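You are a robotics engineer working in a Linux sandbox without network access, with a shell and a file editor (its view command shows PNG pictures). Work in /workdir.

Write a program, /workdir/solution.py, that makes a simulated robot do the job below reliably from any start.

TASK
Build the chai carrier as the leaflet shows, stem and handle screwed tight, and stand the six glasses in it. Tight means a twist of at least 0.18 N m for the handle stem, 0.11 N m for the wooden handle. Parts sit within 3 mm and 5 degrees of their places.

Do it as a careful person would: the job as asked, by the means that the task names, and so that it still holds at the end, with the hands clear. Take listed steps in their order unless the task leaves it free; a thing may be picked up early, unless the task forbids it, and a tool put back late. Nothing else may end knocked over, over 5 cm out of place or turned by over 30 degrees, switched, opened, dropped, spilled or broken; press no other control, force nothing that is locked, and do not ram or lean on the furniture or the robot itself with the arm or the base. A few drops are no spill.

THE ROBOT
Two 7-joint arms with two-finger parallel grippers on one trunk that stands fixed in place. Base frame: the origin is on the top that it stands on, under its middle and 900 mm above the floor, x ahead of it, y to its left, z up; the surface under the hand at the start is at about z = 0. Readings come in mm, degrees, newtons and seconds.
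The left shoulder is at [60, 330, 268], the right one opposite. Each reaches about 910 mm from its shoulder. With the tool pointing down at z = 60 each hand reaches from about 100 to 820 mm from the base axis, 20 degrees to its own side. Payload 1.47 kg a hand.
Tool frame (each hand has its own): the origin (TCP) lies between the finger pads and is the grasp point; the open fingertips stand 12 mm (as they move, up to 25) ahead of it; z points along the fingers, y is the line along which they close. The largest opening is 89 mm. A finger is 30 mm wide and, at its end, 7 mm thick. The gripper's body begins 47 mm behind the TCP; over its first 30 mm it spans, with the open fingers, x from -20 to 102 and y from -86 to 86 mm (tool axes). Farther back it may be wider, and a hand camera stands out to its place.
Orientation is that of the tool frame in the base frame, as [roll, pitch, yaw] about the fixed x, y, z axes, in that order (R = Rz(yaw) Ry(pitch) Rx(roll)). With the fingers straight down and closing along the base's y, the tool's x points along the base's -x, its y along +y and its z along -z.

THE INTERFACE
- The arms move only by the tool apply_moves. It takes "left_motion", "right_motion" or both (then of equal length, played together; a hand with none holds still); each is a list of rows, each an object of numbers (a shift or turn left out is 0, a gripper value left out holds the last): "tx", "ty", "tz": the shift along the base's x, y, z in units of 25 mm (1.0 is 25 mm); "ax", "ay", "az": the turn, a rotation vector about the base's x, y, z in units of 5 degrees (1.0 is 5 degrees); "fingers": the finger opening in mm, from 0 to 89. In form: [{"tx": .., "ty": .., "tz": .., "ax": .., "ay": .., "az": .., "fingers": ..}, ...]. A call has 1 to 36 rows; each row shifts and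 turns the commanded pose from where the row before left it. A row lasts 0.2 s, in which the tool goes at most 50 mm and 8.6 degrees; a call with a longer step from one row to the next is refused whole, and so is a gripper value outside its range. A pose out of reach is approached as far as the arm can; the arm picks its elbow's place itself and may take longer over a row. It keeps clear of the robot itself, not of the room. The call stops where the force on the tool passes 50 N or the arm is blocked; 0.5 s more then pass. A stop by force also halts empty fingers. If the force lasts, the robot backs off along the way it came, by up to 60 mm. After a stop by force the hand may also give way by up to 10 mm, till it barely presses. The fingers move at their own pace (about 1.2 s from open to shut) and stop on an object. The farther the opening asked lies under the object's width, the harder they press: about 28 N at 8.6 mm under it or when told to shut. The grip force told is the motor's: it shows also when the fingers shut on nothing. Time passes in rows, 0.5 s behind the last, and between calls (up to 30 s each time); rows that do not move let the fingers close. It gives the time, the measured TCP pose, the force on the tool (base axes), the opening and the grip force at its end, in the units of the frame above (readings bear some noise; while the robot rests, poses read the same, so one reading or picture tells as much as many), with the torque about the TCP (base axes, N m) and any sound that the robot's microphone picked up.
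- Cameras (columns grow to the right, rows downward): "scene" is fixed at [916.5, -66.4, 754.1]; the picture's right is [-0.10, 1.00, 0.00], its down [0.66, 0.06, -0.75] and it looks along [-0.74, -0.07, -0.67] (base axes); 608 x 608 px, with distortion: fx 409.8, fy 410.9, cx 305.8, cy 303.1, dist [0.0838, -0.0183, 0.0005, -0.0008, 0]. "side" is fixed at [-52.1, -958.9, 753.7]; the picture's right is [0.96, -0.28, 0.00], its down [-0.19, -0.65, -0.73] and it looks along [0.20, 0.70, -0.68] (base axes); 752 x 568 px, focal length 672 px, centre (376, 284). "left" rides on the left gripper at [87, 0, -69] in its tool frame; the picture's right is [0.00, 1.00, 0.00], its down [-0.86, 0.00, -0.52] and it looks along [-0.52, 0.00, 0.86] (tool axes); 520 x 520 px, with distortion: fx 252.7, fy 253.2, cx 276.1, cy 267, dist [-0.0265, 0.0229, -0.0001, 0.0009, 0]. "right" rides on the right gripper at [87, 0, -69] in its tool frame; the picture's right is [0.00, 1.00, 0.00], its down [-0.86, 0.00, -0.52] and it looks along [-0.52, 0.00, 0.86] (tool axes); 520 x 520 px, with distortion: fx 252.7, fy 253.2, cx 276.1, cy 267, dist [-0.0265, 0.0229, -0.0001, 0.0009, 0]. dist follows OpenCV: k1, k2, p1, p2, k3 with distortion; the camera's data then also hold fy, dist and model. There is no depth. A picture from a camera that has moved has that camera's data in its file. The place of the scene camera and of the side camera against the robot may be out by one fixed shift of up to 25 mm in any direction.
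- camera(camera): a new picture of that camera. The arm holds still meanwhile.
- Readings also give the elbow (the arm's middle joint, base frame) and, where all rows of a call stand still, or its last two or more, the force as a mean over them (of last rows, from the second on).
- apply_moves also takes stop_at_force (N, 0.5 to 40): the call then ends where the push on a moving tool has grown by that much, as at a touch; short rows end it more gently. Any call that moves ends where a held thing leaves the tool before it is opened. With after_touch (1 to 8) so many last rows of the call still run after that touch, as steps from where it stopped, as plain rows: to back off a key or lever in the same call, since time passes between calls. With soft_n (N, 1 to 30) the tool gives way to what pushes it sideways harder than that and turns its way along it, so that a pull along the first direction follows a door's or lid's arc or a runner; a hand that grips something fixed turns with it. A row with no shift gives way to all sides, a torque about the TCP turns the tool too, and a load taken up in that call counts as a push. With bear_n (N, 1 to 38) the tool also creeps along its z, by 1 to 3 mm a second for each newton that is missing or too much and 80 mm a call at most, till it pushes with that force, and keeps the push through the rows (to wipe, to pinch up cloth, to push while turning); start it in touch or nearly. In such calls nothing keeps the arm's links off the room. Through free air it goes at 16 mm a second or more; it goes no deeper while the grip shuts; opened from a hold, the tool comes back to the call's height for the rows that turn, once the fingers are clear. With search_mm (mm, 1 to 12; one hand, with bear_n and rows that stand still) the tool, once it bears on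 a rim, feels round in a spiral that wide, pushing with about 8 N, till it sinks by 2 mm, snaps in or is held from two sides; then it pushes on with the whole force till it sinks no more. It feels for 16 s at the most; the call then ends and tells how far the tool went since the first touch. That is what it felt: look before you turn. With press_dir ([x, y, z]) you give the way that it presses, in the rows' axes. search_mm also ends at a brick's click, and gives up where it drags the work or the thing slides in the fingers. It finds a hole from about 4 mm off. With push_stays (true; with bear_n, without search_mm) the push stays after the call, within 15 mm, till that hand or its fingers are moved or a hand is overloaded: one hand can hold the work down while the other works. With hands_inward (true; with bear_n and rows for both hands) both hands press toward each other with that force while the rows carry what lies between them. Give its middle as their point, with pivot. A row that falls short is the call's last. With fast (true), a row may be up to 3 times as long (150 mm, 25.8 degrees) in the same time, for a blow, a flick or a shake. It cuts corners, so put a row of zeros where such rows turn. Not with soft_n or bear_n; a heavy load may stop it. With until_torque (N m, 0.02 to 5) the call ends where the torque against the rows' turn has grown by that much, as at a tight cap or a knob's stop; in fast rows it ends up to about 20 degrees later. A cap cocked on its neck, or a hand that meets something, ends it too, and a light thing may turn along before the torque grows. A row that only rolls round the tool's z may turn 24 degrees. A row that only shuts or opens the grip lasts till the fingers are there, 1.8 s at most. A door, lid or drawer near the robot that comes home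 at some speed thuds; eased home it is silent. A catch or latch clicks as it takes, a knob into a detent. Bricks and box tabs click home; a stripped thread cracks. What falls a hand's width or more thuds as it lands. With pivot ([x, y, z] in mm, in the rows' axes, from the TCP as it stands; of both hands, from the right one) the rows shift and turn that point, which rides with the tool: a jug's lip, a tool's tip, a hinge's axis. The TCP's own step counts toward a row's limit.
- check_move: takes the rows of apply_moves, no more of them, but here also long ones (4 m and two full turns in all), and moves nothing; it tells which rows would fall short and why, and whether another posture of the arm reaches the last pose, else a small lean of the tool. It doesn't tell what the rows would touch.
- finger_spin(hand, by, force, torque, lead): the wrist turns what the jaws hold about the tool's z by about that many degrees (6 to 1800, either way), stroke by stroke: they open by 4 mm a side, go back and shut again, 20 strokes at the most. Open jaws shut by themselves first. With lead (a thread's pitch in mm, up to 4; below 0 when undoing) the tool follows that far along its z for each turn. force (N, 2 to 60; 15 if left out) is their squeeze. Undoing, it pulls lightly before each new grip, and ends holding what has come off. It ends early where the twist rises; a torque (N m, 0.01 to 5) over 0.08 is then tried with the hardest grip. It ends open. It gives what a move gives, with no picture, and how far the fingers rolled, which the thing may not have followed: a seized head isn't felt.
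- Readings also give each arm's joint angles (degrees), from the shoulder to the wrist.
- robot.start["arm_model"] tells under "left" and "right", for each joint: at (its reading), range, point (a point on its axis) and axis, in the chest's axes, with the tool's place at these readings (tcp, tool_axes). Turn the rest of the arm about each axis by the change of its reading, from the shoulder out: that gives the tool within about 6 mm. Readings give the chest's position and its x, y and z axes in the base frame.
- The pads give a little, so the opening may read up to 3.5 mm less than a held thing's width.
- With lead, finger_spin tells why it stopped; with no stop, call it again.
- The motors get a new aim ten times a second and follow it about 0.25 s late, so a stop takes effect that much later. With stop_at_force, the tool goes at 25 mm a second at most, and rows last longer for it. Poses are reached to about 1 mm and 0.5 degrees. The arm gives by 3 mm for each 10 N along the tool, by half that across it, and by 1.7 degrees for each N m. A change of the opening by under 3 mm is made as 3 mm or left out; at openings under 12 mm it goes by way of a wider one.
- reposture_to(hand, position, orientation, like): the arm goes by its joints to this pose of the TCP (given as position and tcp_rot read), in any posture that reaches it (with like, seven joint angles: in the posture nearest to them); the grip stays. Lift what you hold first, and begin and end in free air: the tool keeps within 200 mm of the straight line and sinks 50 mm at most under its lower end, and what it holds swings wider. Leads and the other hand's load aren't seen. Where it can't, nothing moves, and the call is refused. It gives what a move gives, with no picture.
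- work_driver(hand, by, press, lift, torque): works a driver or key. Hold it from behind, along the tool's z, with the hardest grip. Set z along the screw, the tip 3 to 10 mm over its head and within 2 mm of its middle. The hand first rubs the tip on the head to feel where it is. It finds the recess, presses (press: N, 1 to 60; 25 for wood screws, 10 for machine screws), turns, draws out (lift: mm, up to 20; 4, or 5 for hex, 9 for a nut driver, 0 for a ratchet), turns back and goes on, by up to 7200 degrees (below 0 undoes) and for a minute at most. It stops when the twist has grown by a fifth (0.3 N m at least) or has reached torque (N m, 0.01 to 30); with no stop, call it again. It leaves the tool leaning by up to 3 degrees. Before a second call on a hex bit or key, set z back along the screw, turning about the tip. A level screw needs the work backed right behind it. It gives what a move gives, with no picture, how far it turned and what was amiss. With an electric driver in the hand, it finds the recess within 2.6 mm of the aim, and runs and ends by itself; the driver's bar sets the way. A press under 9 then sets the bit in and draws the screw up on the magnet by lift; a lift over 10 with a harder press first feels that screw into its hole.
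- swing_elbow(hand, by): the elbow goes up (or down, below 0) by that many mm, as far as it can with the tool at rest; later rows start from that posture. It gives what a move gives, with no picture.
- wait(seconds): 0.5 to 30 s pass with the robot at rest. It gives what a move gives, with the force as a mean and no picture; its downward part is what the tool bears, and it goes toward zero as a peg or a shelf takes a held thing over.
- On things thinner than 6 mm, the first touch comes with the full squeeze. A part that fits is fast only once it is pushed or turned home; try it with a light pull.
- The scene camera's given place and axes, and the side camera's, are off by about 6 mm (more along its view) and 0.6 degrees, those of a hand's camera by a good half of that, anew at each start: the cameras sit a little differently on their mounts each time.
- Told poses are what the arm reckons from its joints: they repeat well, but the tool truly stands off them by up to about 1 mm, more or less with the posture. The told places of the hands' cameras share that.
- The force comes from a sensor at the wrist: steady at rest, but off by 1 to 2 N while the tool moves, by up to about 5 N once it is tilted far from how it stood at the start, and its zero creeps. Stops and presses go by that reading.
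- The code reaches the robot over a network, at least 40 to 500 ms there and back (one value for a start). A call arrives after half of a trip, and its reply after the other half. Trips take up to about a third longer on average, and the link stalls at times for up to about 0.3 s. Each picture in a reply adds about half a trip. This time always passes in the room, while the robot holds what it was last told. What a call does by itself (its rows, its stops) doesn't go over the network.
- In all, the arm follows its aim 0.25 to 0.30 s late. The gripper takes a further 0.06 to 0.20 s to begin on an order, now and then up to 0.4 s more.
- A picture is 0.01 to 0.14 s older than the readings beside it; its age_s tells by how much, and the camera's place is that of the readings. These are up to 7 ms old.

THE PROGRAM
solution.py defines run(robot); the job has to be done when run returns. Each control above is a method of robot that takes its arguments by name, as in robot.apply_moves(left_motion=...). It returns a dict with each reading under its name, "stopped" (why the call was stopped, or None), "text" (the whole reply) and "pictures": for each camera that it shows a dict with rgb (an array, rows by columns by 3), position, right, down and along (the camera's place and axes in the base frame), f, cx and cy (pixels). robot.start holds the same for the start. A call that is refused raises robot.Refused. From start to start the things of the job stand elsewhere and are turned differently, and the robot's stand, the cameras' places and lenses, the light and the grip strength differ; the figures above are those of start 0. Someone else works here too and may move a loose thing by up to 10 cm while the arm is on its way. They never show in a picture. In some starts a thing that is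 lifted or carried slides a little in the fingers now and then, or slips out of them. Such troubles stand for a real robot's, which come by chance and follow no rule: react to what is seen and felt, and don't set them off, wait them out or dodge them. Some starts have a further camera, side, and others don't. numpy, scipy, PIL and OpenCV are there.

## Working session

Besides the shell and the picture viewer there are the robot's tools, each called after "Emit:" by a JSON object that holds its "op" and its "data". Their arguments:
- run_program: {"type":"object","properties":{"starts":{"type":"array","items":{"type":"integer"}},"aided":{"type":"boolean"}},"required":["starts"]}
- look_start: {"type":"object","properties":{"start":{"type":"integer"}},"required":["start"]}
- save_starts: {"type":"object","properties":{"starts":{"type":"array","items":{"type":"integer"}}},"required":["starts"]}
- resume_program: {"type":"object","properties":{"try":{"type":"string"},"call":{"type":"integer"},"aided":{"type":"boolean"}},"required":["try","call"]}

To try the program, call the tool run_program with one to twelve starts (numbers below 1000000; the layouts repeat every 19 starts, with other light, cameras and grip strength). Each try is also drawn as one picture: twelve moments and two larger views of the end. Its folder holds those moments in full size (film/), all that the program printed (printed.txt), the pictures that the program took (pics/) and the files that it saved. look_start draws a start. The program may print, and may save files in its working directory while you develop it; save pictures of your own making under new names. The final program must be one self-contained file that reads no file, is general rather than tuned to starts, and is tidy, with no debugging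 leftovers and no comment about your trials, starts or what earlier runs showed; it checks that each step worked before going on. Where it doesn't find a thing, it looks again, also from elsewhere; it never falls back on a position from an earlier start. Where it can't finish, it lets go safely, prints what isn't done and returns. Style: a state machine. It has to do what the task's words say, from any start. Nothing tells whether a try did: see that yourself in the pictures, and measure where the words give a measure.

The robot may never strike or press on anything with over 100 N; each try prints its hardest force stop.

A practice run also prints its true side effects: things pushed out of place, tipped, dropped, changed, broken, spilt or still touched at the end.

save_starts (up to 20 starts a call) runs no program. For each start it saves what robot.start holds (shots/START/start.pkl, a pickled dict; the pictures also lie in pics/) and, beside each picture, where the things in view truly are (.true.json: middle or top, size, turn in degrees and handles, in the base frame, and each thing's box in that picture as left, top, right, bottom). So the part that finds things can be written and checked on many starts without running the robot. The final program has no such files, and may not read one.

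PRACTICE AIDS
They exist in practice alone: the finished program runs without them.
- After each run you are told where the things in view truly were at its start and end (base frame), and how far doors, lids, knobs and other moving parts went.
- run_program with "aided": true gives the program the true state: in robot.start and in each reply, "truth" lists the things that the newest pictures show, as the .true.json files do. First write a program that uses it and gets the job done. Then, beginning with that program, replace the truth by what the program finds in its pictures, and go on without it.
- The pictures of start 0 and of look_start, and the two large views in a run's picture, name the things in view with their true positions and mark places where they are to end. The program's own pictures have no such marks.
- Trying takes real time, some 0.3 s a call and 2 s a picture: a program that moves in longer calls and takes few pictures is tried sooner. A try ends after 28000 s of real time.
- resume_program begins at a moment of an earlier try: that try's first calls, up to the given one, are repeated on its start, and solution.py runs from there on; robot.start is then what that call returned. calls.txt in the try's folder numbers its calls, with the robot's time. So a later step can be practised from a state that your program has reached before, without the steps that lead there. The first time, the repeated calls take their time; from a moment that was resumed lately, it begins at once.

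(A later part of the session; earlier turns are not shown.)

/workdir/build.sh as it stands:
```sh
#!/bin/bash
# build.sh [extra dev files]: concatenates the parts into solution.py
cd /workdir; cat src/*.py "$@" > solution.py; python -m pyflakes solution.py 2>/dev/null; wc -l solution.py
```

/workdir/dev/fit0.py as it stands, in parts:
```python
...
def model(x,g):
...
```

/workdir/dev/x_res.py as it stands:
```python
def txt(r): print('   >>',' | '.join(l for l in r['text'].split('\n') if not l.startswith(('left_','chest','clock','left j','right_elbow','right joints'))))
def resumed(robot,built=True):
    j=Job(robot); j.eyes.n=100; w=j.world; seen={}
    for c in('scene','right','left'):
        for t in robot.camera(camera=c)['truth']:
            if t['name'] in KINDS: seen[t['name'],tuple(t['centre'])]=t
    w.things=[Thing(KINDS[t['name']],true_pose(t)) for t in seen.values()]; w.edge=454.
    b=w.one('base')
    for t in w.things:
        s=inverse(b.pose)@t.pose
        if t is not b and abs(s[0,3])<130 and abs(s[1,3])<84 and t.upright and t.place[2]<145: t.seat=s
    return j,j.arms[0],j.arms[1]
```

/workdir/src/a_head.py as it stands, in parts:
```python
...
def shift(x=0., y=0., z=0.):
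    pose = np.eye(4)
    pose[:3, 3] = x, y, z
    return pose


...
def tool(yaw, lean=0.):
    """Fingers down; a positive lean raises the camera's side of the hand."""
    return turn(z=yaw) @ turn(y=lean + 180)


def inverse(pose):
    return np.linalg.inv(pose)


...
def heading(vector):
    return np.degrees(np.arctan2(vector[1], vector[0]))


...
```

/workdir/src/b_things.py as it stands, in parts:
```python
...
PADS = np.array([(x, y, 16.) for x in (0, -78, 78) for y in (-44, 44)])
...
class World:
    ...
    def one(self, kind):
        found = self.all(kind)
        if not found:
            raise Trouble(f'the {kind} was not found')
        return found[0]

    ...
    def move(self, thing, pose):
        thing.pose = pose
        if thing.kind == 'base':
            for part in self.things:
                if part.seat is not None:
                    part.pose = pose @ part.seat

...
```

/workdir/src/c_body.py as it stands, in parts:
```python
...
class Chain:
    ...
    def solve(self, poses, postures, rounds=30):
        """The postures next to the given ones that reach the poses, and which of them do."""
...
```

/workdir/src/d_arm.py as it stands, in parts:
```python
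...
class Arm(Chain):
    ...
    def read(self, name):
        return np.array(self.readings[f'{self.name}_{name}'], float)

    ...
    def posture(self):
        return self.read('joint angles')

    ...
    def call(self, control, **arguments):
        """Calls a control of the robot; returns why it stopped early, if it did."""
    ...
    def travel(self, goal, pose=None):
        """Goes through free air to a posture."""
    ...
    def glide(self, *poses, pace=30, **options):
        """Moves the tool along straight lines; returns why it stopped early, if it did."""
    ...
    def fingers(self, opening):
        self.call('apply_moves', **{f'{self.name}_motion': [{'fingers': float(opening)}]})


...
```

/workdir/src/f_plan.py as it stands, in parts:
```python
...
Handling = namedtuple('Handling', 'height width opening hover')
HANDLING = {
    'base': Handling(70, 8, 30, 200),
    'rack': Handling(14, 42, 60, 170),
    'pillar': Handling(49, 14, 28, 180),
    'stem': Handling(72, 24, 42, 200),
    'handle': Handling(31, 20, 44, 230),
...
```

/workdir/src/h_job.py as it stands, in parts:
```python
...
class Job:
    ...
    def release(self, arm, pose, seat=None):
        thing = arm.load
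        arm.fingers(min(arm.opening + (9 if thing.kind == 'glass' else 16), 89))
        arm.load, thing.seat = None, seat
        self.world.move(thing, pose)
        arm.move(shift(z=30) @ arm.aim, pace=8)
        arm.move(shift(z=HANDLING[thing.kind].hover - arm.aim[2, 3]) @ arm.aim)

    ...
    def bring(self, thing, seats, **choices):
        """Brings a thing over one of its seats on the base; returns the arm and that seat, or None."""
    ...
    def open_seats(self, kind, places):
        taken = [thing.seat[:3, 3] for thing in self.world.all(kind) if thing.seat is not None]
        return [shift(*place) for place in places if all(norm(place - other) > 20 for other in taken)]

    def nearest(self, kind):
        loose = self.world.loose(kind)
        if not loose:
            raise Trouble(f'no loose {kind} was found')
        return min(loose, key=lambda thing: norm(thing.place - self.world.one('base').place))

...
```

```bash
cd /workdir && tail -12 runs/017_start8/calls.txt; cat runs/017_start8/printed.txt | head -12 | cut -c1-200; cat > dev/e12.py <<'EOF'
def run(robot):
    j,a,l=resumed(robot); w=j.world; h='right'
    def st(tag,names=('handle stem','carrier base')):
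        r=robot.camera(camera='scene')
        print(tag,a.pose[:3,3],'q7',a.posture[6],'F',a.read('wrist_force'),'T',a.readings[h+'_torque'],'w',a.opening,[(t['name'][:9],t['centre'],t['yaw'],t['tilt']) for t in r['truth'] if t['name'] in names],a.readings['clock'])
    def roll(deg,step,pitch=1.25,**k):
        n=int(np.ceil(abs(deg)/step)); q=a.posture[6]
        s=a.call('apply_moves',right_motion=[{'az':-deg/n/5,'tz':-pitch*deg/n/360/25}]*n,**k); a.aim=a.pose
        print('   roll',deg,'->',round(a.posture[6]-q,1),'z',a.pose[2,3],'F',a.read('wrist_force'),'T',a.readings[h+'_torque'],s and s[:90],[l for l in a.readings['text'].split('\n') if 'ound' in l or 'heard' in l])
        return s
    P=a.pose; P=shift(*P[:3,3])@tool(heading(P[:,0])+180)
    a.move(shift(z=50)@P); q,ok=a.solve(a.aim[None],np.array([[33,-42,0,167,0,55,0.]])); q=q[0]; q[6]=-150; a.travel(q); a.move(shift(z=-51)@a.aim)
    for i in range(3):
        a.fingers(10)
        if roll(300,20,until_torque=.05): break
        a.fingers(34); roll(-300,24,0)
    st('tight?')
    for i in range(14):
        roll(3,3)
        if abs(a.readings[h+'_torque'][2])>.27: break
    st('tight')
    a.fingers(40); a.move(shift(z=90)@a.aim)
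    w.one('stem').seat=shift(z=62); w.move(w.one('base'),w.one('base').pose)
    for i in range(8):
        seats=j.open_seats('glass',PADS[:2]) or j.open_seats('glass',PADS)
        if not seats: break
        arm,seat=j.bring(j.nearest('glass'),seats)
        if arm:
            pose=w.one('base').pose@seat; down=pose@inverse(arm.hold)
            arm.move(shift(z=60)@down); arm.move(shift(z=12)@down,pace=10); print('    F',arm.read('wrist_force'))
            arm.glide(shift(z=-5)@down,pace=2,stop_at_force=3); print('    down',(arm.pose-down)[:3,3],arm.read('wrist_force'),arm.readings['clock'])
            j.release(arm,pose,seat)
    arm,seat=j.bring(w.one('handle'),[shift(z=140)],leans=(0,))
    home=w.one('base').pose@seat@inverse(arm.hold); arm.move(shift(z=25)@home)
    print(a.glide(shift(z=-25)@a.aim,pace=1,stop_at_force=4)); st('touch',('wooden handle',)); print((a.pose-home)[:3,3])
EOF
./build.sh dev/x_truth.py dev/x_res.py dev/e12.py
```

```text
184 311.8 s camera
185 313.3 s apply_moves
186 313.6 s camera
187 319.1 s apply_moves
188 319.4 s camera
189 319.9 s camera
190 340.5 s finger_spin
191 340.8 s camera
192 370.5 s finger_spin
193 370.8 s camera
194 400.8 s finger_spin
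195 401.1 s camera
      lying [206. 193.  13.] -179.0 [206.0, 193.0, 13.0] -179.0 91
   pick stem [251.  193.8  13. ] right w 17.7 F [-0.1  0.1  0.7] [ 69.3  31.    3.9 110.1  -3.2  39.   74. ]
   set down [-0.5  0.2  0.9] [0.  0.3 0.3]
      lying [200. 135.  12.] 30.000000000000004 [201.0, 131.0, 13.0] -60.0 90
   pick stem [162.  108.5  13. ] right w 24.8 F [ 0.8  0.7 -0.5] [  52.7   54.7   11.8   72.8   12.9   92.  -151.3]
   set down [-0.1  0.5 -0.6] [-0.1  0.   0.1]
   pick stem [245. 180.   0.] right w 24.5 F [0.  0.7 0. ] [ 68.7  25.3   1.5 110.5  -0.9  44.3  -4.3]
      in hand stem [ 0.6 -0.2 -0.7] tilt 0 0 
above [ 262.4 -197.2  159.2] q7 4.3 F [ 0.   0.4 -1.6] T [-0.07, 0.01, 0.0] w 24.5 [('carrier b', [262.0, -197.0, 39.0], -91.0, 0), ('handle st', [262.0, -197.0, 133.0], -23.0, 0)]
stopped in row 22 (right hand): the force on the tool changed by as much as was asked; the commanded pose now lies on the row's line, as far along as the tool got
touch [ 261.4 -197.3  138.6] q7 4.3 F [-2.   1.4 -0.2] T [-0.1, 0.03, 0.01] w 24.5 [('carrier b', [262.0, -197.0, 39.0], -91.0, 0), ('handle st', [262.0, -197.0, 112.0], -23.0, 0)]
   >> right_position: [261.4, -197.3, 138.6] | right_tcp_rot: [179.8, 0.1, 29.3] | right_wrist_force: [-2.0, 1.4, -0.2] | right_torque: [-0.1, 0.03, 0.01] | right_gripper_width: 24.5 | right_finger_fo
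925 solution.py
```

Emit:
{"op": "resume_program", "data": {"try": "017_start8", "call": 195, "aided": true}}

```text
start 8: the program ran to its end; ended at 672 s after 174 calls; force stops 0; side effects: cc grip is still touched; picture: runs/018_start8/film.png
truly, at the start (base frame, mm): carrier base middle [262.0, -197.0, 39.0], turned -91.0 degrees; glass rack middle [225.0, -536.0, 23.0], turned -110.0 degrees; brass pillar middle [429.0, -380.0, 36.0], turned 90.0 degrees; brass pillar middle [429.0, -420.0, 36.0], turned 90.0 degrees; brass pillar middle [429.0, -460.0, 36.0], turned 90.0 degrees; brass pillar middle [429.0, -500.0, 36.0], turned 90.0 degrees; chai glass middle [175.0, 13.0, 43.0], turned -138.0 degrees; chai glass middle [304.0, 78.0, 43.0], turned -4.0 degrees; chai glass middle [422.0, -223.0, 43.0], turned -162.0 degrees; chai glass middle [349.0, -11.0, 43.0], turned 175.0 degrees; chai glass middle [414.0, 116.0, 43.0], turned 106.0 degrees; chai glass middle [366.0, 257.0, 43.0], turned 54.0 degrees; handle stem middle [206.0, 193.0, 13.0], turned -179.0 degrees; wooden handle middle [429.0, -552.0, 32.0], turned 0.0 degrees; leaflet middle [594.0, -58.0, 133.0], turned -92.0 degrees; parts board middle [429.0, -470.0, 12.0], turned -90.0 degrees
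truly, at the end (base frame, mm): carrier base middle [262.0, -197.0, 39.0], turned -91.0 degrees; glass rack middle [262.0, -197.0, 59.0], turned 89.0 degrees; brass pillar middle [336.0, -80.0, 36.0], turned 134.0 degrees; brass pillar middle [192.0, -78.0, 36.0], turned -91.0 degrees; brass pillar middle [332.0, -316.0, 36.0], turned -151.0 degrees; brass pillar middle [188.0, -314.0, 36.0], turned -151.0 degrees; chai glass middle [307.0, -119.0, 59.0], turned -165.0 degrees; chai glass middle [220.0, -117.0, 59.0], turned -1.0 degrees; chai glass middle [305.0, -198.0, 59.0], turned 59.0 degrees; chai glass middle [218.0, -196.0, 59.0], turned 89.0 degrees; chai glass middle [304.0, -276.0, 59.0], turned 59.0 degrees; chai glass middle [217.0, -274.0, 59.0], turned -151.0 degrees; handle stem middle [262.0, -197.0, 108.0], turned -149.0 degrees; wooden handle middle [262.0, -197.0, 162.0], turned -151.0 degrees; parts board middle [429.0, -470.0, 12.0], turned -90.0 degrees; leaflet middle [594.0, -58.0, 133.0], turned -92.0 degrees
truly, parts that move: spray bottle trigger turns from 0 (shut) to 20 (open) degrees: -0 at the start, -0 to -0 on the way, -0 at the end
1, 0.15, -0.03] None []
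   roll 3 -> 2.6 z 134.9 F [ 1.3  1.2 -1.1] T [-0.25, -0.06, 0.02] None []
   roll 3 -> 2.3 z 134.9 F [-1.3 -0.5  0.8] T [0.08, 0.11, -0.03] None []
   roll 3 -> 2.6 z 134.9 F [-2.   0.2  1. ] T [0.15, -0.18, 0.02] None []
   roll 3 -> 2.5 z 134.9 F [ 2.   0.3 -0.5] T [-0.13, 0.28, -0.04] None []
   roll 3 -> 2.6 z 134.9 F [-1.3  0.8  0.7] T [-0.02, -0.28, 0.02] None []
   roll 3 -> 2.5 z 134.9 F [ 2.6  1.2 -1. ] T [-0.24, 0.17, -0.02] None []
tight [ 261.7 -197.3  134.9] q7 -46.2 F [ 2.6  1.2 -1. ] T [-0.24, 0.17, -0.02] w 24.5 [('carrier b', [262.0, -197.0, 39.0], -91.0, 0), ('handle st', [262.0, -197.0, 108.0], -149.0, 0)] 433.4
   pick glass [ 422.  -223.     0.5] right w 56.8 F [ 0.   0.7 -0.4] [  19.7   -1.8   -3.3  147.2   -0.1   34.6 -136.5]
      in hand glass [-1.  -0.2  0.9] tilt 0 0 
    F [ 0.3  0.6 -1.5]
    down [ 0.2 -0.   0.6] [ 0.5  0.3 -0.8] 466.9
   pick glass [349.  -11.    0.5] right w 57.1 F [ 0.3  0.  -0.2] [ 43.7   6.8   4.1 136.5  -0.5  36.6 -37. ]
      in hand glass [-0.6  0.3  0.2] tilt 0 0 
    F [ 0.2  0.4 -1.7]
    down [0.6 0.2 1. ] [ 0.2  0.5 -0.3] 500.1
   pick glass [175.   13.    0.5] right w 56.8 F [ 0.3  0.4 -0.5] [ 71.3  -4.6   0.2 150.4   0.   34.2  -0.6]
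      in hand glass [-0.  -0.2  0.3] tilt 0 0 
    F [-0.2  0.4 -1.1]
    down [0.2 0.8 1. ] [ 0.1  0.7 -0.1] 532.4
   pick glass [304.   78.    0.5] right w 57.1 F [ 0.   0.3 -0.1] [ 57.2  14.    1.9 126.4  -0.6  39.6   3.7]
      in hand glass [0.7 0.1 0.5] tilt 0 0 
    F [-0.1  0.5 -1.6]
    down [0.  0.5 1.1] [-0.1  0.3 -0.7] 564.9
   pick glass [414.  116.    0.5] right w 56.8 F [ 0.1  0.3 -0.2] [ 48.5  29.1   3.4 103.5  -2.   47.5 -83. ]
      in hand glass [-0.3 -0.2  0.1] tilt 0 0 
    F [-0.3  0.4 -1.4]
    down [-0.3 -0.   1. ] [0.  0.3 0. ] 597.8
   pick glass [366.  257.    0.5] right w 57.1 F [0.2 0.2 0. ] [59.4 37.3  3.2 95.  -0.1 32.8 -7.2]
      in hand glass [-0.5 -0.   0.4] tilt 0 0 
    F [-0.3  0.4 -1.4]
    down [0.8 0.2 1. ] [-0.3 -0.2  0. ] 636.0
   pick handle [ 429. -552.   16.] right w 24.0 F [-0.4  0.7 -0.3] [-25.   11.4  -5.9 136.9   2.4  31.8 147.2]
      in hand handle [-0.4 -0.2  0.7] tilt 0 0 
stopped in row 20 (right hand): the force on the tool changed by as much as was asked; the commanded pose now lies on the row's line, as far along as the tool got
touch [ 261.9 -197.1  177.4] q7 3.6 F [ 0.8 -1.1 -0.1] T [-0.07, -0.03, 0.0] w 24.0 [('wooden ha', [262.0, -197.0, 162.0], -151.0, 0)] 671.2
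[-0.1 -0.1  6.4]
```

```bash
cd /workdir; cut -c1-250 runs/018*/printed.txt | head -70
```

```text
   roll 300 -> 68.2 z 135.0 F [ 1.8  1.6 -0.2] T [-0.36, 0.04, 0.0] stopped in row 5 (right hand): the torque grew by the amount asked; the commanded pose is  []
tight? [ 261.7 -197.3  135. ] q7 -81.7 F [ 1.8  1.6 -0.2] T [-0.36, 0.04, 0.0] w 24.5 [('carrier b', [262.0, -197.0, 39.0], -91.0, 0), ('handle st', [262.0, -197.0, 108.0], -107.0, 0)] 417.7
   roll 3 -> 2.7 z 135.0 F [ 1.4 -0.4 -1.2] T [-0.13, 0.34, -0.04] None []
   roll 3 -> 2.5 z 135.0 F [ 1.7  0.9 -0.8] T [-0.24, 0.26, -0.04] None []
   roll 3 -> 2.3 z 135.0 F [ 1.9  1.7 -0.5] T [-0.33, 0.0, 0.02] None []
   roll 3 -> 2.6 z 135.0 F [ 0.   1.2 -0.7] T [-0.15, -0.23, 0.02] None []
   roll 3 -> 2.7 z 135.0 F [-2.1 -0.7  1.3] T [0.22, 0.03, -0.02] None []
   roll 3 -> 2.4 z 134.9 F [-0.1  1.4 -1.1] T [-0.18, -0.25, 0.02] None []
   roll 3 -> 2.5 z 134.9 F [-2.   0.3  0.9] T [0.12, -0.2, 0.02] None []
   roll 3 -> 2.7 z 134.9 F [-0.9 -0.5  0.8] T [0.1, 0.15, -0.03] None []
   roll 3 -> 2.6 z 134.9 F [ 1.3  1.2 -1.1] T [-0.25, -0.06, 0.02] None []
   roll 3 -> 2.3 z 134.9 F [-1.3 -0.5  0.8] T [0.08, 0.11, -0.03] None []
   roll 3 -> 2.6 z 134.9 F [-2.   0.2  1. ] T [0.15, -0.18, 0.02] None []
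   roll 3 -> 2.5 z 134.9 F [ 2.   0.3 -0.5] T [-0.13, 0.28, -0.04] None []
   roll 3 -> 2.6 z 134.9 F [-1.3  0.8  0.7] T [-0.02, -0.28, 0.02] None []
   roll 3 -> 2.5 z 134.9 F [ 2.6  1.2 -1. ] T [-0.24, 0.17, -0.02] None []
tight [ 261.7 -197.3  134.9] q7 -46.2 F [ 2.6  1.2 -1. ] T [-0.24, 0.17, -0.02] w 24.5 [('carrier b', [262.0, -197.0, 39.0], -91.0, 0), ('handle st', [262.0, -197.0, 108.0], -149.0, 0)] 433.4
   pick glass [ 422.  -223.     0.5] right w 56.8 F [ 0.   0.7 -0.4] [  19.7   -1.8   -3.3  147.2   -0.1   34.6 -136.5]
      in hand glass [-1.  -0.2  0.9] tilt 0 0 
    F [ 0.3  0.6 -1.5]
    down [ 0.2 -0.   0.6] [ 0.5  0.3 -0.8] 466.9
   pick glass [349.  -11.    0.5] right w 57.1 F [ 0.3  0.  -0.2] [ 43.7   6.8   4.1 136.5  -0.5  36.6 -37. ]
      in hand glass [-0.6  0.3  0.2] tilt 0 0 
    F [ 0.2  0.4 -1.7]
    down [0.6 0.2 1. ] [ 0.2  0.5 -0.3] 500.1
   pick glass [175.   13.    0.5] right w 56.8 F [ 0.3  0.4 -0.5] [ 71.3  -4.6   0.2 150.4   0.   34.2  -0.6]
      in hand glass [-0.  -0.2  0.3] tilt 0 0 
    F [-0.2  0.4 -1.1]
    down [0.2 0.8 1. ] [ 0.1  0.7 -0.1] 532.4
   pick glass [304.   78.    0.5] right w 57.1 F [ 0.   0.3 -0.1] [ 57.2  14.    1.9 126.4  -0.6  39.6   3.7]
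      in hand glass [0.7 0.1 0.5] tilt 0 0 
    F [-0.1  0.5 -1.6]
    down [0.  0.5 1.1] [-0.1  0.3 -0.7] 564.9
   pick glass [414.  116.    0.5] right w 56.8 F [ 0.1  0.3 -0.2] [ 48.5  29.1   3.4 103.5  -2.   47.5 -83. ]
      in hand glass [-0.3 -0.2  0.1] tilt 0 0 
    F [-0.3  0.4 -1.4]
    down [-0.3 -0.   1. ] [0.  0.3 0. ] 597.8
   pick glass [366.  257.    0.5] right w 57.1 F [0.2 0.2 0. ] [59.4 37.3  3.2 95.  -0.1 32.8 -7.2]
      in hand glass [-0.5 -0.   0.4] tilt 0 0 
    F [-0.3  0.4 -1.4]
    down [0.8 0.2 1. ] [-0.3 -0.2  0. ] 636.0
   pick handle [ 429. -552.   16.] right w 24.0 F [-0.4  0.7 -0.3] [-25.   11.4  -5.9 136.9   2.4  31.8 147.2]
      in hand handle [-0.4 -0.2  0.7] tilt 0 0 
stopped in row 20 (right hand): the force on the tool changed by as much as was asked; the commanded pose now lies on the row's line, as far along as the tool got
touch [ 261.9 -197.1  177.4] q7 3.6 F [ 0.8 -1.1 -0.1] T [-0.07, -0.03, 0.0] w 24.0 [('wooden ha', [262.0, -197.0, 162.0], -151.0, 0)] 671.2
[-0.1 -0.1  6.4]
```

```bash
cd /workdir
cat > dev/x_time.py <<'EOF'
import time, collections, atexit
SPENT=collections.defaultdict(lambda:[0,0.,0.])
class Timed:
    def __init__(s,r): s.r=r; s.start=r.start; s.Refused=r.Refused; s.clock=r.start.get('clock',0); s.t0=time.time()
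    def __getattr__(s,n):
        def f(**k):
            t=time.time(); out=getattr(s.r,n)(**k); e=SPENT[n]; e[0]+=1; e[1]+=time.time()-t
            if 'clock' in out: e[2]+=out['clock']-s.clock; s.clock=out['clock']
            return out
        return f
    def report(s): print('TIME',round(time.time()-s.t0),'cpu',round(time.process_time()),{k:[round(x) for x in v] for k,v in SPENT.items()})
EOF
cat > dev/e13.py <<'EOF'
def run(robot):
    robot=Timed(robot)
    j,a,l=resumed(robot); w=j.world; h='right'
    def st(tag,names=('handle stem','carrier base','wooden handle')):
        r=robot.camera(camera='scene')
        print(tag,a.pose[:3,3],'w',a.opening,[(t['name'][:9],t['centre'],t['yaw'],t['tilt']) for t in r['truth'] if t['name'] in names],a.readings['clock'])
    def roll(deg,step,pitch=1.25,**k):
        n=int(np.ceil(abs(deg)/step)); q=a.posture[6]
        s=a.call('apply_moves',right_motion=[{'az':-deg/n/5,'tz':-pitch*deg/n/360/25}]*n,**k); a.aim=a.pose
        print('   roll',deg,'->',round(a.posture[6]-q,1),'z',a.pose[2,3],'F',a.read('wrist_force'),'T',a.readings[h+'_torque'],s and s[14:60],[l for l in a.readings['text'].split('\n') if 'ound' in l or 'heard' in l])
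        return s
    P=a.pose; P=shift(*P[:3,3])@tool(heading(P[:,0])+180)
    a.move(shift(z=50)@P); q,ok=a.solve(a.aim[None],np.array([[33,-42,0,167,0,55,0.]])); q=q[0]; q[6]=-150; a.travel(q); a.move(shift(z=-51)@a.aim)
    for i in range(4):
        a.fingers(10)
        if roll(270,8,until_torque=.13): break
        a.fingers(34); roll(-270,24,0)
    st('tight?')
    for i in range(12):
        if abs(a.readings[h+'_torque'][2])>.25: break
        roll(3,3)
    st('tight')
    a.fingers(40); a.move(shift(z=90)@a.aim)
    w.one('stem').seat=shift(z=62); w.move(w.one('base'),w.one('base').pose)
    HANDLING['handle']=Handling(31,24,44,230)
    arm,seat=j.bring(w.one('handle'),[shift(z=140)],leans=(0,))
    home=w.one('base').pose@seat@inverse(arm.hold); arm.move(shift(z=25)@home); roll(-160-a.posture[6],24,0)
    print(a.glide(shift(z=-25)@a.aim,pace=1,stop_at_force=4)); st('touch'); print((a.pose-home)[:3,3])
    for i in range(14):
        if roll(180,8 if i>2 else 20,until_torque=.1): break
        a.fingers(44); a.move(shift(z=32)@a.aim); roll(-180,24,0); a.move(shift(z=-32)@a.aim); a.fingers(10)
    st('tight?')
    for i in range(12):
        if abs(a.readings[h+'_torque'][2])>.16: break
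        roll(3,3)
    st('tight'); robot.report()
EOF
./build.sh dev/x_truth.py dev/x_res.py dev/x_time.py dev/e13.py
```

```text
937 solution.py
```

Emit:
{"op": "resume_program", "data": {"try": "017_start8", "call": 195, "aided": true}}

```text
start 8: the program ran to its end; ended at 584 s after 88 calls; force stops 0; side effects: cc grip is still touched; picture: runs/019_start8/film.png
truly, at the start (base frame, mm): carrier base middle [262.0, -197.0, 39.0], turned -91.0 degrees; glass rack middle [225.0, -536.0, 23.0], turned -110.0 degrees; brass pillar middle [429.0, -380.0, 36.0], turned 90.0 degrees; brass pillar middle [429.0, -420.0, 36.0], turned 90.0 degrees; brass pillar middle [429.0, -460.0, 36.0], turned 90.0 degrees; brass pillar middle [429.0, -500.0, 36.0], turned 90.0 degrees; chai glass middle [175.0, 13.0, 43.0], turned -138.0 degrees; chai glass middle [304.0, 78.0, 43.0], turned -4.0 degrees; chai glass middle [422.0, -223.0, 43.0], turned -162.0 degrees; chai glass middle [349.0, -11.0, 43.0], turned 175.0 degrees; chai glass middle [414.0, 116.0, 43.0], turned 106.0 degrees; chai glass middle [366.0, 257.0, 43.0], turned 54.0 degrees; handle stem middle [206.0, 193.0, 13.0], turned -179.0 degrees; wooden handle middle [429.0, -552.0, 32.0], turned 0.0 degrees; leaflet middle [594.0, -58.0, 133.0], turned -92.0 degrees; parts board middle [429.0, -470.0, 12.0], turned -90.0 degrees
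truly, at the end (base frame, mm): carrier base middle [261.0, -197.0, 39.0], turned -91.0 degrees; glass rack middle [261.0, -197.0, 59.0], turned 89.0 degrees; brass pillar middle [335.0, -80.0, 36.0], turned 134.0 degrees; brass pillar middle [191.0, -78.0, 36.0], turned -91.0 degrees; brass pillar middle [331.0, -316.0, 36.0], turned -151.0 degrees; brass pillar middle [187.0, -314.0, 36.0], turned -151.0 degrees; chai glass middle [175.0, 13.0, 43.0], turned -138.0 degrees; chai glass middle [304.0, 78.0, 43.0], turned -4.0 degrees; chai glass middle [422.0, -223.0, 43.0], turned -162.0 degrees; chai glass middle [349.0, -11.0, 43.0], turned 175.0 degrees; chai glass middle [414.0, 116.0, 43.0], turned 106.0 degrees; chai glass middle [366.0, 257.0, 43.0], turned 54.0 degrees; handle stem middle [261.0, -197.0, 107.0], turned -36.0 degrees; wooden handle middle [261.0, -197.0, 156.0], turned 19.0 degrees; parts board middle [429.0, -470.0, 12.0], turned -90.0 degrees; leaflet middle [594.0, -58.0, 133.0], turned -92.0 degrees
-0.7] [-25.9  11.5  -5.1 136.8   2.   32.  147.2]
      in hand handle [0.1 0.1 0.8] tilt 0 0 
   roll -164.2 -> -136.8 z 196.2 F [ 0.  -0.1 -0.6] T [-0.01, 0.0, -0.01] None []
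stopped in row 21 (right hand): the force on the tool changed by as much as was asked; the commanded pose now lies on the row's line, as far along as the tool got
touch [ 261.1 -197.5  176.7] w 24.0 [('carrier b', [261.0, -197.0, 39.0], -91.0, 0), ('handle st', [261.0, -197.0, 107.0], -36.0, 0), ('wooden ha', [261.0, -197.0, 161.0], 13.0, 0)] 476.5
[ 0.1 -0.5  5.7]
   roll 180 -> 150.9 z 175.9 F [ 3.  -2.9 -0.1] T [-0.15, 0.06, 0.02] None []
   roll -180 -> -149.0 z 207.7 F [ 0.1  0.8 -0.4] T [-0.12, 0.01, 0.0] None []
   roll 180 -> 150.9 z 175.0 F [ 2.8 -3.5  0.1] T [-0.1, -0.01, 0.02] None []
   roll -180 -> -149.2 z 206.8 F [ 0.3  1.1 -0.7] T [-0.17, 0.06, -0.01] None []
   roll 180 -> 150.6 z 174.4 F [ 0.5 -0.6  0. ] T [-0.11, 0.02, -0.02] None []
   roll -180 -> -148.5 z 206.2 F [ 0.2  0.3 -0.6] T [-0.06, 0.03, 0.0] None []
   roll 180 -> 150.9 z 173.2 F [ 2.3 -1.3 -0.9] T [-0.08, -0.12, -0.02] None []
   roll -180 -> -148.8 z 206.0 F [ 0.1  0.4 -0.9] T [-0.07, 0.0, 0.0] None []
   roll 180 -> 150.5 z 173.5 F [ 0.   0.5 -0.5] T [-0.14, -0.01, 0.0] None []
   roll -180 -> -148.2 z 206.0 F [ 0.1  0.7 -0.9] T [-0.11, 0.01, 0.0] None []
   roll 180 -> 150.7 z 173.0 F [ 1.3  1.4 -1. ] T [-0.05, -0.03, -0.02] None []
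   roll -180 -> -147.9 z 206.3 F [ 0.   0.4 -0.6] T [-0.08, 0.01, -0.01] None []
   roll 180 -> 150.5 z 173.2 F [ 1.5  1.5 -0.4] T [-0.11, -0.04, -0.03] None []
   roll -180 -> -147.9 z 205.7 F [-0.4  0.2 -0.9] T [-0.03, -0.05, 0.0] None []
   roll 180 -> 137.9 z 173.6 F [ 0.3  0.7 -0.7] T [-0.09, 0.02, -0.14]  23 (right hand): the torque grew by the amoun []
tight? [ 261.2 -197.   173.6] w 24.0 [('carrier b', [261.0, -197.0, 39.0], -91.0, 0), ('handle st', [261.0, -197.0, 107.0], -36.0, 0), ('wooden ha', [261.0, -197.0, 156.0], 27.0, 0)] 579.4
   roll 3 -> 1.9 z 173.6 F [ 0.2  0.2 -0.2] T [-0.1, -0.01, 0.15] None []
   roll 3 -> 2.7 z 173.6 F [-0.1  0.3 -0.5] T [-0.06, -0.01, 0.16] None []
   roll 3 -> 2.3 z 173.6 F [-0.2  0.3 -0.5] T [-0.1, -0.04, 0.19] None []
tight [ 261.2 -197.   173.6] w 24.0 [('carrier b', [261.0, -197.0, 39.0], -91.0, 0), ('handle st', [261.0, -197.0, 107.0], -36.0, 0), ('wooden ha', [261.0, -197.0, 156.0], 19.0, 0)] 583.4
TIME 403 cpu 1 {'camera': [10, 15, 0], 'apply_moves': [69, 361, 161], 'reposture_to': [7, 25, 22], 'check_move': [2, 1, 0]}
```

```bash
cd /workdir; cut -c1-230 runs/019*/printed.txt | head -40
```

```text
   roll 270 -> 230.3 z 134.2 F [-2.6 -2.1 -0.5] T [-0.17, -0.04, 0.02] None []
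   roll -270 -> -231.1 z 134.9 F [-0.2  0.2 -1.2] T [-0.05, -0.03, 0.0] None []
   roll 270 -> 79.2 z 134.6 F [-0.8  0.6 -0.1] T [-0.21, -0.09, -0.14]  14 (right hand): the torque grew by the amoun []
tight? [ 261.7 -197.7  134.6] w 24.5 [('carrier b', [261.0, -197.0, 39.0], -91.0, 0), ('handle st', [261.0, -197.0, 107.0], -28.0, 0), ('wooden ha', [429.0, -552.0, 32.0], 0.0, 0)] 433.0
   roll 3 -> 1.7 z 134.6 F [-0.7 -0.5  0.3] T [-0.01, 0.13, 0.18] None []
   roll 3 -> 2.7 z 134.6 F [ 0.4 -0.5 -0.2] T [-0.07, 0.27, 0.2] None []
   roll 3 -> 2.3 z 134.6 F [ 0.3 -0.2 -0.4] T [-0.03, 0.04, 0.33] None []
tight [ 261.7 -197.7  134.6] w 24.5 [('carrier b', [261.0, -197.0, 39.0], -91.0, 0), ('handle st', [261.0, -197.0, 107.0], -36.0, 0), ('wooden ha', [429.0, -552.0, 32.0], 0.0, 0)] 436.8
   pick handle [ 429. -552.   16.] right w 24.0 F [ 0.   0.9 -0.7] [-25.9  11.5  -5.1 136.8   2.   32.  147.2]
      in hand handle [0.1 0.1 0.8] tilt 0 0 
   roll -164.2 -> -136.8 z 196.2 F [ 0.  -0.1 -0.6] T [-0.01, 0.0, -0.01] None []
stopped in row 21 (right hand): the force on the tool changed by as much as was asked; the commanded pose now lies on the row's line, as far along as the tool got
touch [ 261.1 -197.5  176.7] w 24.0 [('carrier b', [261.0, -197.0, 39.0], -91.0, 0), ('handle st', [261.0, -197.0, 107.0], -36.0, 0), ('wooden ha', [261.0, -197.0, 161.0], 13.0, 0)] 476.5
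[ 0.1 -0.5  5.7]
   roll 180 -> 150.9 z 175.9 F [ 3.  -2.9 -0.1] T [-0.15, 0.06, 0.02] None []
   roll -180 -> -149.0 z 207.7 F [ 0.1  0.8 -0.4] T [-0.12, 0.01, 0.0] None []
   roll 180 -> 150.9 z 175.0 F [ 2.8 -3.5  0.1] T [-0.1, -0.01, 0.02] None []
   roll -180 -> -149.2 z 206.8 F [ 0.3  1.1 -0.7] T [-0.17, 0.06, -0.01] None []
   roll 180 -> 150.6 z 174.4 F [ 0.5 -0.6  0. ] T [-0.11, 0.02, -0.02] None []
   roll -180 -> -148.5 z 206.2 F [ 0.2  0.3 -0.6] T [-0.06, 0.03, 0.0] None []
   roll 180 -> 150.9 z 173.2 F [ 2.3 -1.3 -0.9] T [-0.08, -0.12, -0.02] None []
   roll -180 -> -148.8 z 206.0 F [ 0.1  0.4 -0.9] T [-0.07, 0.0, 0.0] None []
   roll 180 -> 150.5 z 173.5 F [ 0.   0.5 -0.5] T [-0.14, -0.01, 0.0] None []
   roll -180 -> -148.2 z 206.0 F [ 0.1  0.7 -0.9] T [-0.11, 0.01, 0.0] None []
   roll 180 -> 150.7 z 173.0 F [ 1.3  1.4 -1. ] T [-0.05, -0.03, -0.02] None []
   roll -180 -> -147.9 z 206.3 F [ 0.   0.4 -0.6] T [-0.08, 0.01, -0.01] None []
   roll 180 -> 150.5 z 173.2 F [ 1.5  1.5 -0.4] T [-0.11, -0.04, -0.03] None []
   roll -180 -> -147.9 z 205.7 F [-0.4  0.2 -0.9] T [-0.03, -0.05, 0.0] None []
   roll 180 -> 137.9 z 173.6 F [ 0.3  0.7 -0.7] T [-0.09, 0.02, -0.14]  23 (right hand): the torque grew by the amoun []
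tight? [ 261.2 -197.   173.6] w 24.0 [('carrier b', [261.0, -197.0, 39.0], -91.0, 0), ('handle st', [261.0, -197.0, 107.0], -36.0, 0), ('wooden ha', [261.0, -197.0, 156.0], 27.0, 0)] 579.4
   roll 3 -> 1.9 z 173.6 F [ 0.2  0.2 -0.2] T [-0.1, -0.01, 0.15] None []
   roll 3 -> 2.7 z 173.6 F [-0.1  0.3 -0.5] T [-0.06, -0.01, 0.16] None []
   roll 3 -> 2.3 z 173.6 F [-0.2  0.3 -0.5] T [-0.1, -0.04, 0.19] None []
tight [ 261.2 -197.   173.6] w 24.0 [('carrier b', [261.0, -197.0, 39.0], -91.0, 0), ('handle st', [261.0, -197.0, 107.0], -36.0, 0), ('wooden ha', [261.0, -197.0, 156.0], 19.0, 0)] 583.4
TIME 403 cpu 1 {'camera': [10, 15, 0], 'apply_moves': [69, 361, 161], 'reposture_to': [7, 25, 22], 'check_move': [2, 1, 0]}
```

```bash
cd /workdir && ls -la . src dev runs && cat build.sh && wc -l src/*.py dev/*.py
```

```text
.:
total 92
drwxr-xr-x  8 agent agent  4096 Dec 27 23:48 .
drwxr-xr-x 22 root  root   4096 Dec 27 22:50 ..
-rwxr-xr-x  1 agent agent   190 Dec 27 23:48 build.sh
drwxr-xr-x  2 agent agent  4096 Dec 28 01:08 dev
drwxr-xr-x  2 agent agent  4096 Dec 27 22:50 pics
drwxr-xr-x 22 agent agent  4096 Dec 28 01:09 runs
drwxr-xr-x 21 agent agent  4096 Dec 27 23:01 shots
-rw-r--r--  1 agent agent 45567 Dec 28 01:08 solution.py
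drwxr-xr-x  2 agent agent  4096 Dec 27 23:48 src
drwxr-xr-x  3 agent agent  4096 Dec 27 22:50 start0
-rw-r--r--  1 agent agent   827 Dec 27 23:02 tools_truth.py

dev:
total 128
drwxr-xr-x 2 agent agent 4096 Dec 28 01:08 .
drwxr-xr-x 8 agent agent 4096 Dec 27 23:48 ..
-rw-r--r-- 1 agent agent 2959 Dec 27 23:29 base.py
-rw-r--r-- 1 agent agent 2633 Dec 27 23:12 body.py
-rw-r--r-- 1 agent agent  933 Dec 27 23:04 cam.py
-rw-r--r-- 1 agent agent  998 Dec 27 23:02 e1.py
-rw-r--r-- 1 agent agent 1463 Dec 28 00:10 e10.py
-rw-r--r-- 1 agent agent  724 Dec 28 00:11 e11.py
-rw-r--r-- 1 agent agent 2238 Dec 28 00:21 e12.py
-rw-r--r-- 1 agent agent 2037 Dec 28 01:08 e13.py
-rw-r--r-- 1 agent agent 1340 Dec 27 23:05 e2.py
-rw-r--r-- 1 agent agent 1719 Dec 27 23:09 e3.py
-rw-r--r-- 1 agent agent  940 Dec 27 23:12 e4.py
-rw-r--r-- 1 agent agent 1782 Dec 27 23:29 e5.py
-rw-r--r-- 1 agent agent 1279 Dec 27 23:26 e6.py
-rw-r--r-- 1 agent agent 1709 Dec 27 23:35 e7.py
-rw-r--r-- 1 agent agent  177 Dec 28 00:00 e8.py
-rw-r--r-- 1 agent agent  416 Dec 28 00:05 e9.py
-rw-r--r-- 1 agent agent  733 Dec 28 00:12 f2.py
-rw-r--r-- 1 agent agent  926 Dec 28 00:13 f3.py
-rw-r--r-- 1 agent agent 2673 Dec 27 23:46 feas.py
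-rw-r--r-- 1 agent agent 3123 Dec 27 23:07 fit0.py
-rw-r--r-- 1 agent agent 2461 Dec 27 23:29 kin.py
-rw-r--r-- 1 agent agent 1468 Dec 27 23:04 layouts.py
-rwxr-xr-x 1 agent agent  400 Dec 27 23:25 log.sh
-rw-r--r-- 1 agent agent 1797 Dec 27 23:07 meas.py
-rw-r--r-- 1 agent agent  540 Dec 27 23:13 meas2.py
-rw-r--r-- 1 agent agent 1474 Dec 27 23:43 ov.py
-rw-r--r-- 1 agent agent  533 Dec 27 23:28 sheet.py
-rw-r--r-- 1 agent agent  700 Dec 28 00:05 x_res.py
-rw-r--r-- 1 agent agent  611 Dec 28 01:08 x_time.py
-rw-r--r-- 1 agent agent 3466 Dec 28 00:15 x_truth.py

runs:
total 88
drwxr-xr-x 22 agent agent 4096 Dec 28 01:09 .
drwxr-xr-x  8 agent agent 4096 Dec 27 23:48 ..
drwxr-xr-x  4 agent agent 4096 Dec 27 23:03 002_start0
drwxr-xr-x  4 agent agent 4096 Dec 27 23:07 003_start3
drwxr-xr-x  4 agent agent 4096 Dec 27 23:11 004_start1
drwxr-xr-x  4 agent agent 4096 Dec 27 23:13 005_start3
drwxr-xr-x  4 agent agent 4096 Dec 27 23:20 006_start3
drwxr-xr-x  4 agent agent 4096 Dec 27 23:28 007_start3
drwxr-xr-x  4 agent agent 4096 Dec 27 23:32 008_start3
drwxr-xr-x  4 agent agent 4096 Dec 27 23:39 009_start3
drwxr-xr-x  4 agent agent 4096 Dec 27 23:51 010_start1
drwxr-xr-x  4 agent agent 4096 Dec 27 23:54 010_start8
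drwxr-xr-x  4 agent agent 4096 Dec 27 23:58 011_start1
drwxr-xr-x  4 agent agent 4096 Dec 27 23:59 011_start8
drwxr-xr-x  3 agent agent 4096 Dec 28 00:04 012_start1
drwxr-xr-x  4 agent agent 4096 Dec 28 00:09 013_start8
drwxr-xr-x  4 agent agent 4096 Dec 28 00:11 014_start8
drwxr-xr-x  4 agent agent 4096 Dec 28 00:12 015_start8
drwxr-xr-x  4 agent agent 4096 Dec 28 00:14 016_start8
drwxr-xr-x  4 agent agent 4096 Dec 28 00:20 017_start8
drwxr-xr-x  4 agent agent 4096 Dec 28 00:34 018_start8
drwxr-xr-x  4 agent agent 4096 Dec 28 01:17 019_start8

src:
total 60
drwxr-xr-x 2 agent agent  4096 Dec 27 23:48 .
drwxr-xr-x 8 agent agent  4096 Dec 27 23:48 ..
-rw-r--r-- 1 agent agent  1572 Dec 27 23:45 a_head.py
-rw-r--r-- 1 agent agent  4464 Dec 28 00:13 b_things.py
-rw-r--r-- 1 agent agent  5327 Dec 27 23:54 c_body.py
-rw-r--r-- 1 agent agent 10421 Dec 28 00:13 d_arm.py
-rw-r--r-- 1 agent agent  7639 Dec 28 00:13 f_plan.py
-rw-r--r-- 1 agent agent  9330 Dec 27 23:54 h_job.py
#!/bin/bash
# build.sh [extra dev files]: concatenates the parts into solution.py
cd /workdir; cat src/*.py "$@" > solution.py; python -m pyflakes solution.py 2>/dev/null; wc -l solution.py
   62 src/a_head.py
  108 src/b_things.py
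   92 src/c_body.py
  213 src/d_arm.py
  141 src/f_plan.py
  210 src/h_job.py
   54 dev/base.py
   53 dev/body.py
   17 dev/cam.py
   15 dev/e1.py
   25 dev/e10.py
   13 dev/e11.py
   35 dev/e12.py
   36 dev/e13.py
   29 dev/e2.py
   27 dev/e3.py
   15 dev/e4.py
   33 dev/e5.py
   28 dev/e6.py
   29 dev/e7.py
    5 dev/e8.py
   12 dev/e9.py
   13 dev/f2.py
   15 dev/f3.py
   43 dev/feas.py
   60 dev/fit0.py
   44 dev/kin.py
   27 dev/layouts.py
   30 dev/meas.py
    9 dev/meas2.py
   26 dev/ov.py
    8 dev/sheet.py
   12 dev/x_res.py
   11 dev/x_time.py
   52 dev/x_truth.py
 1602 total
```

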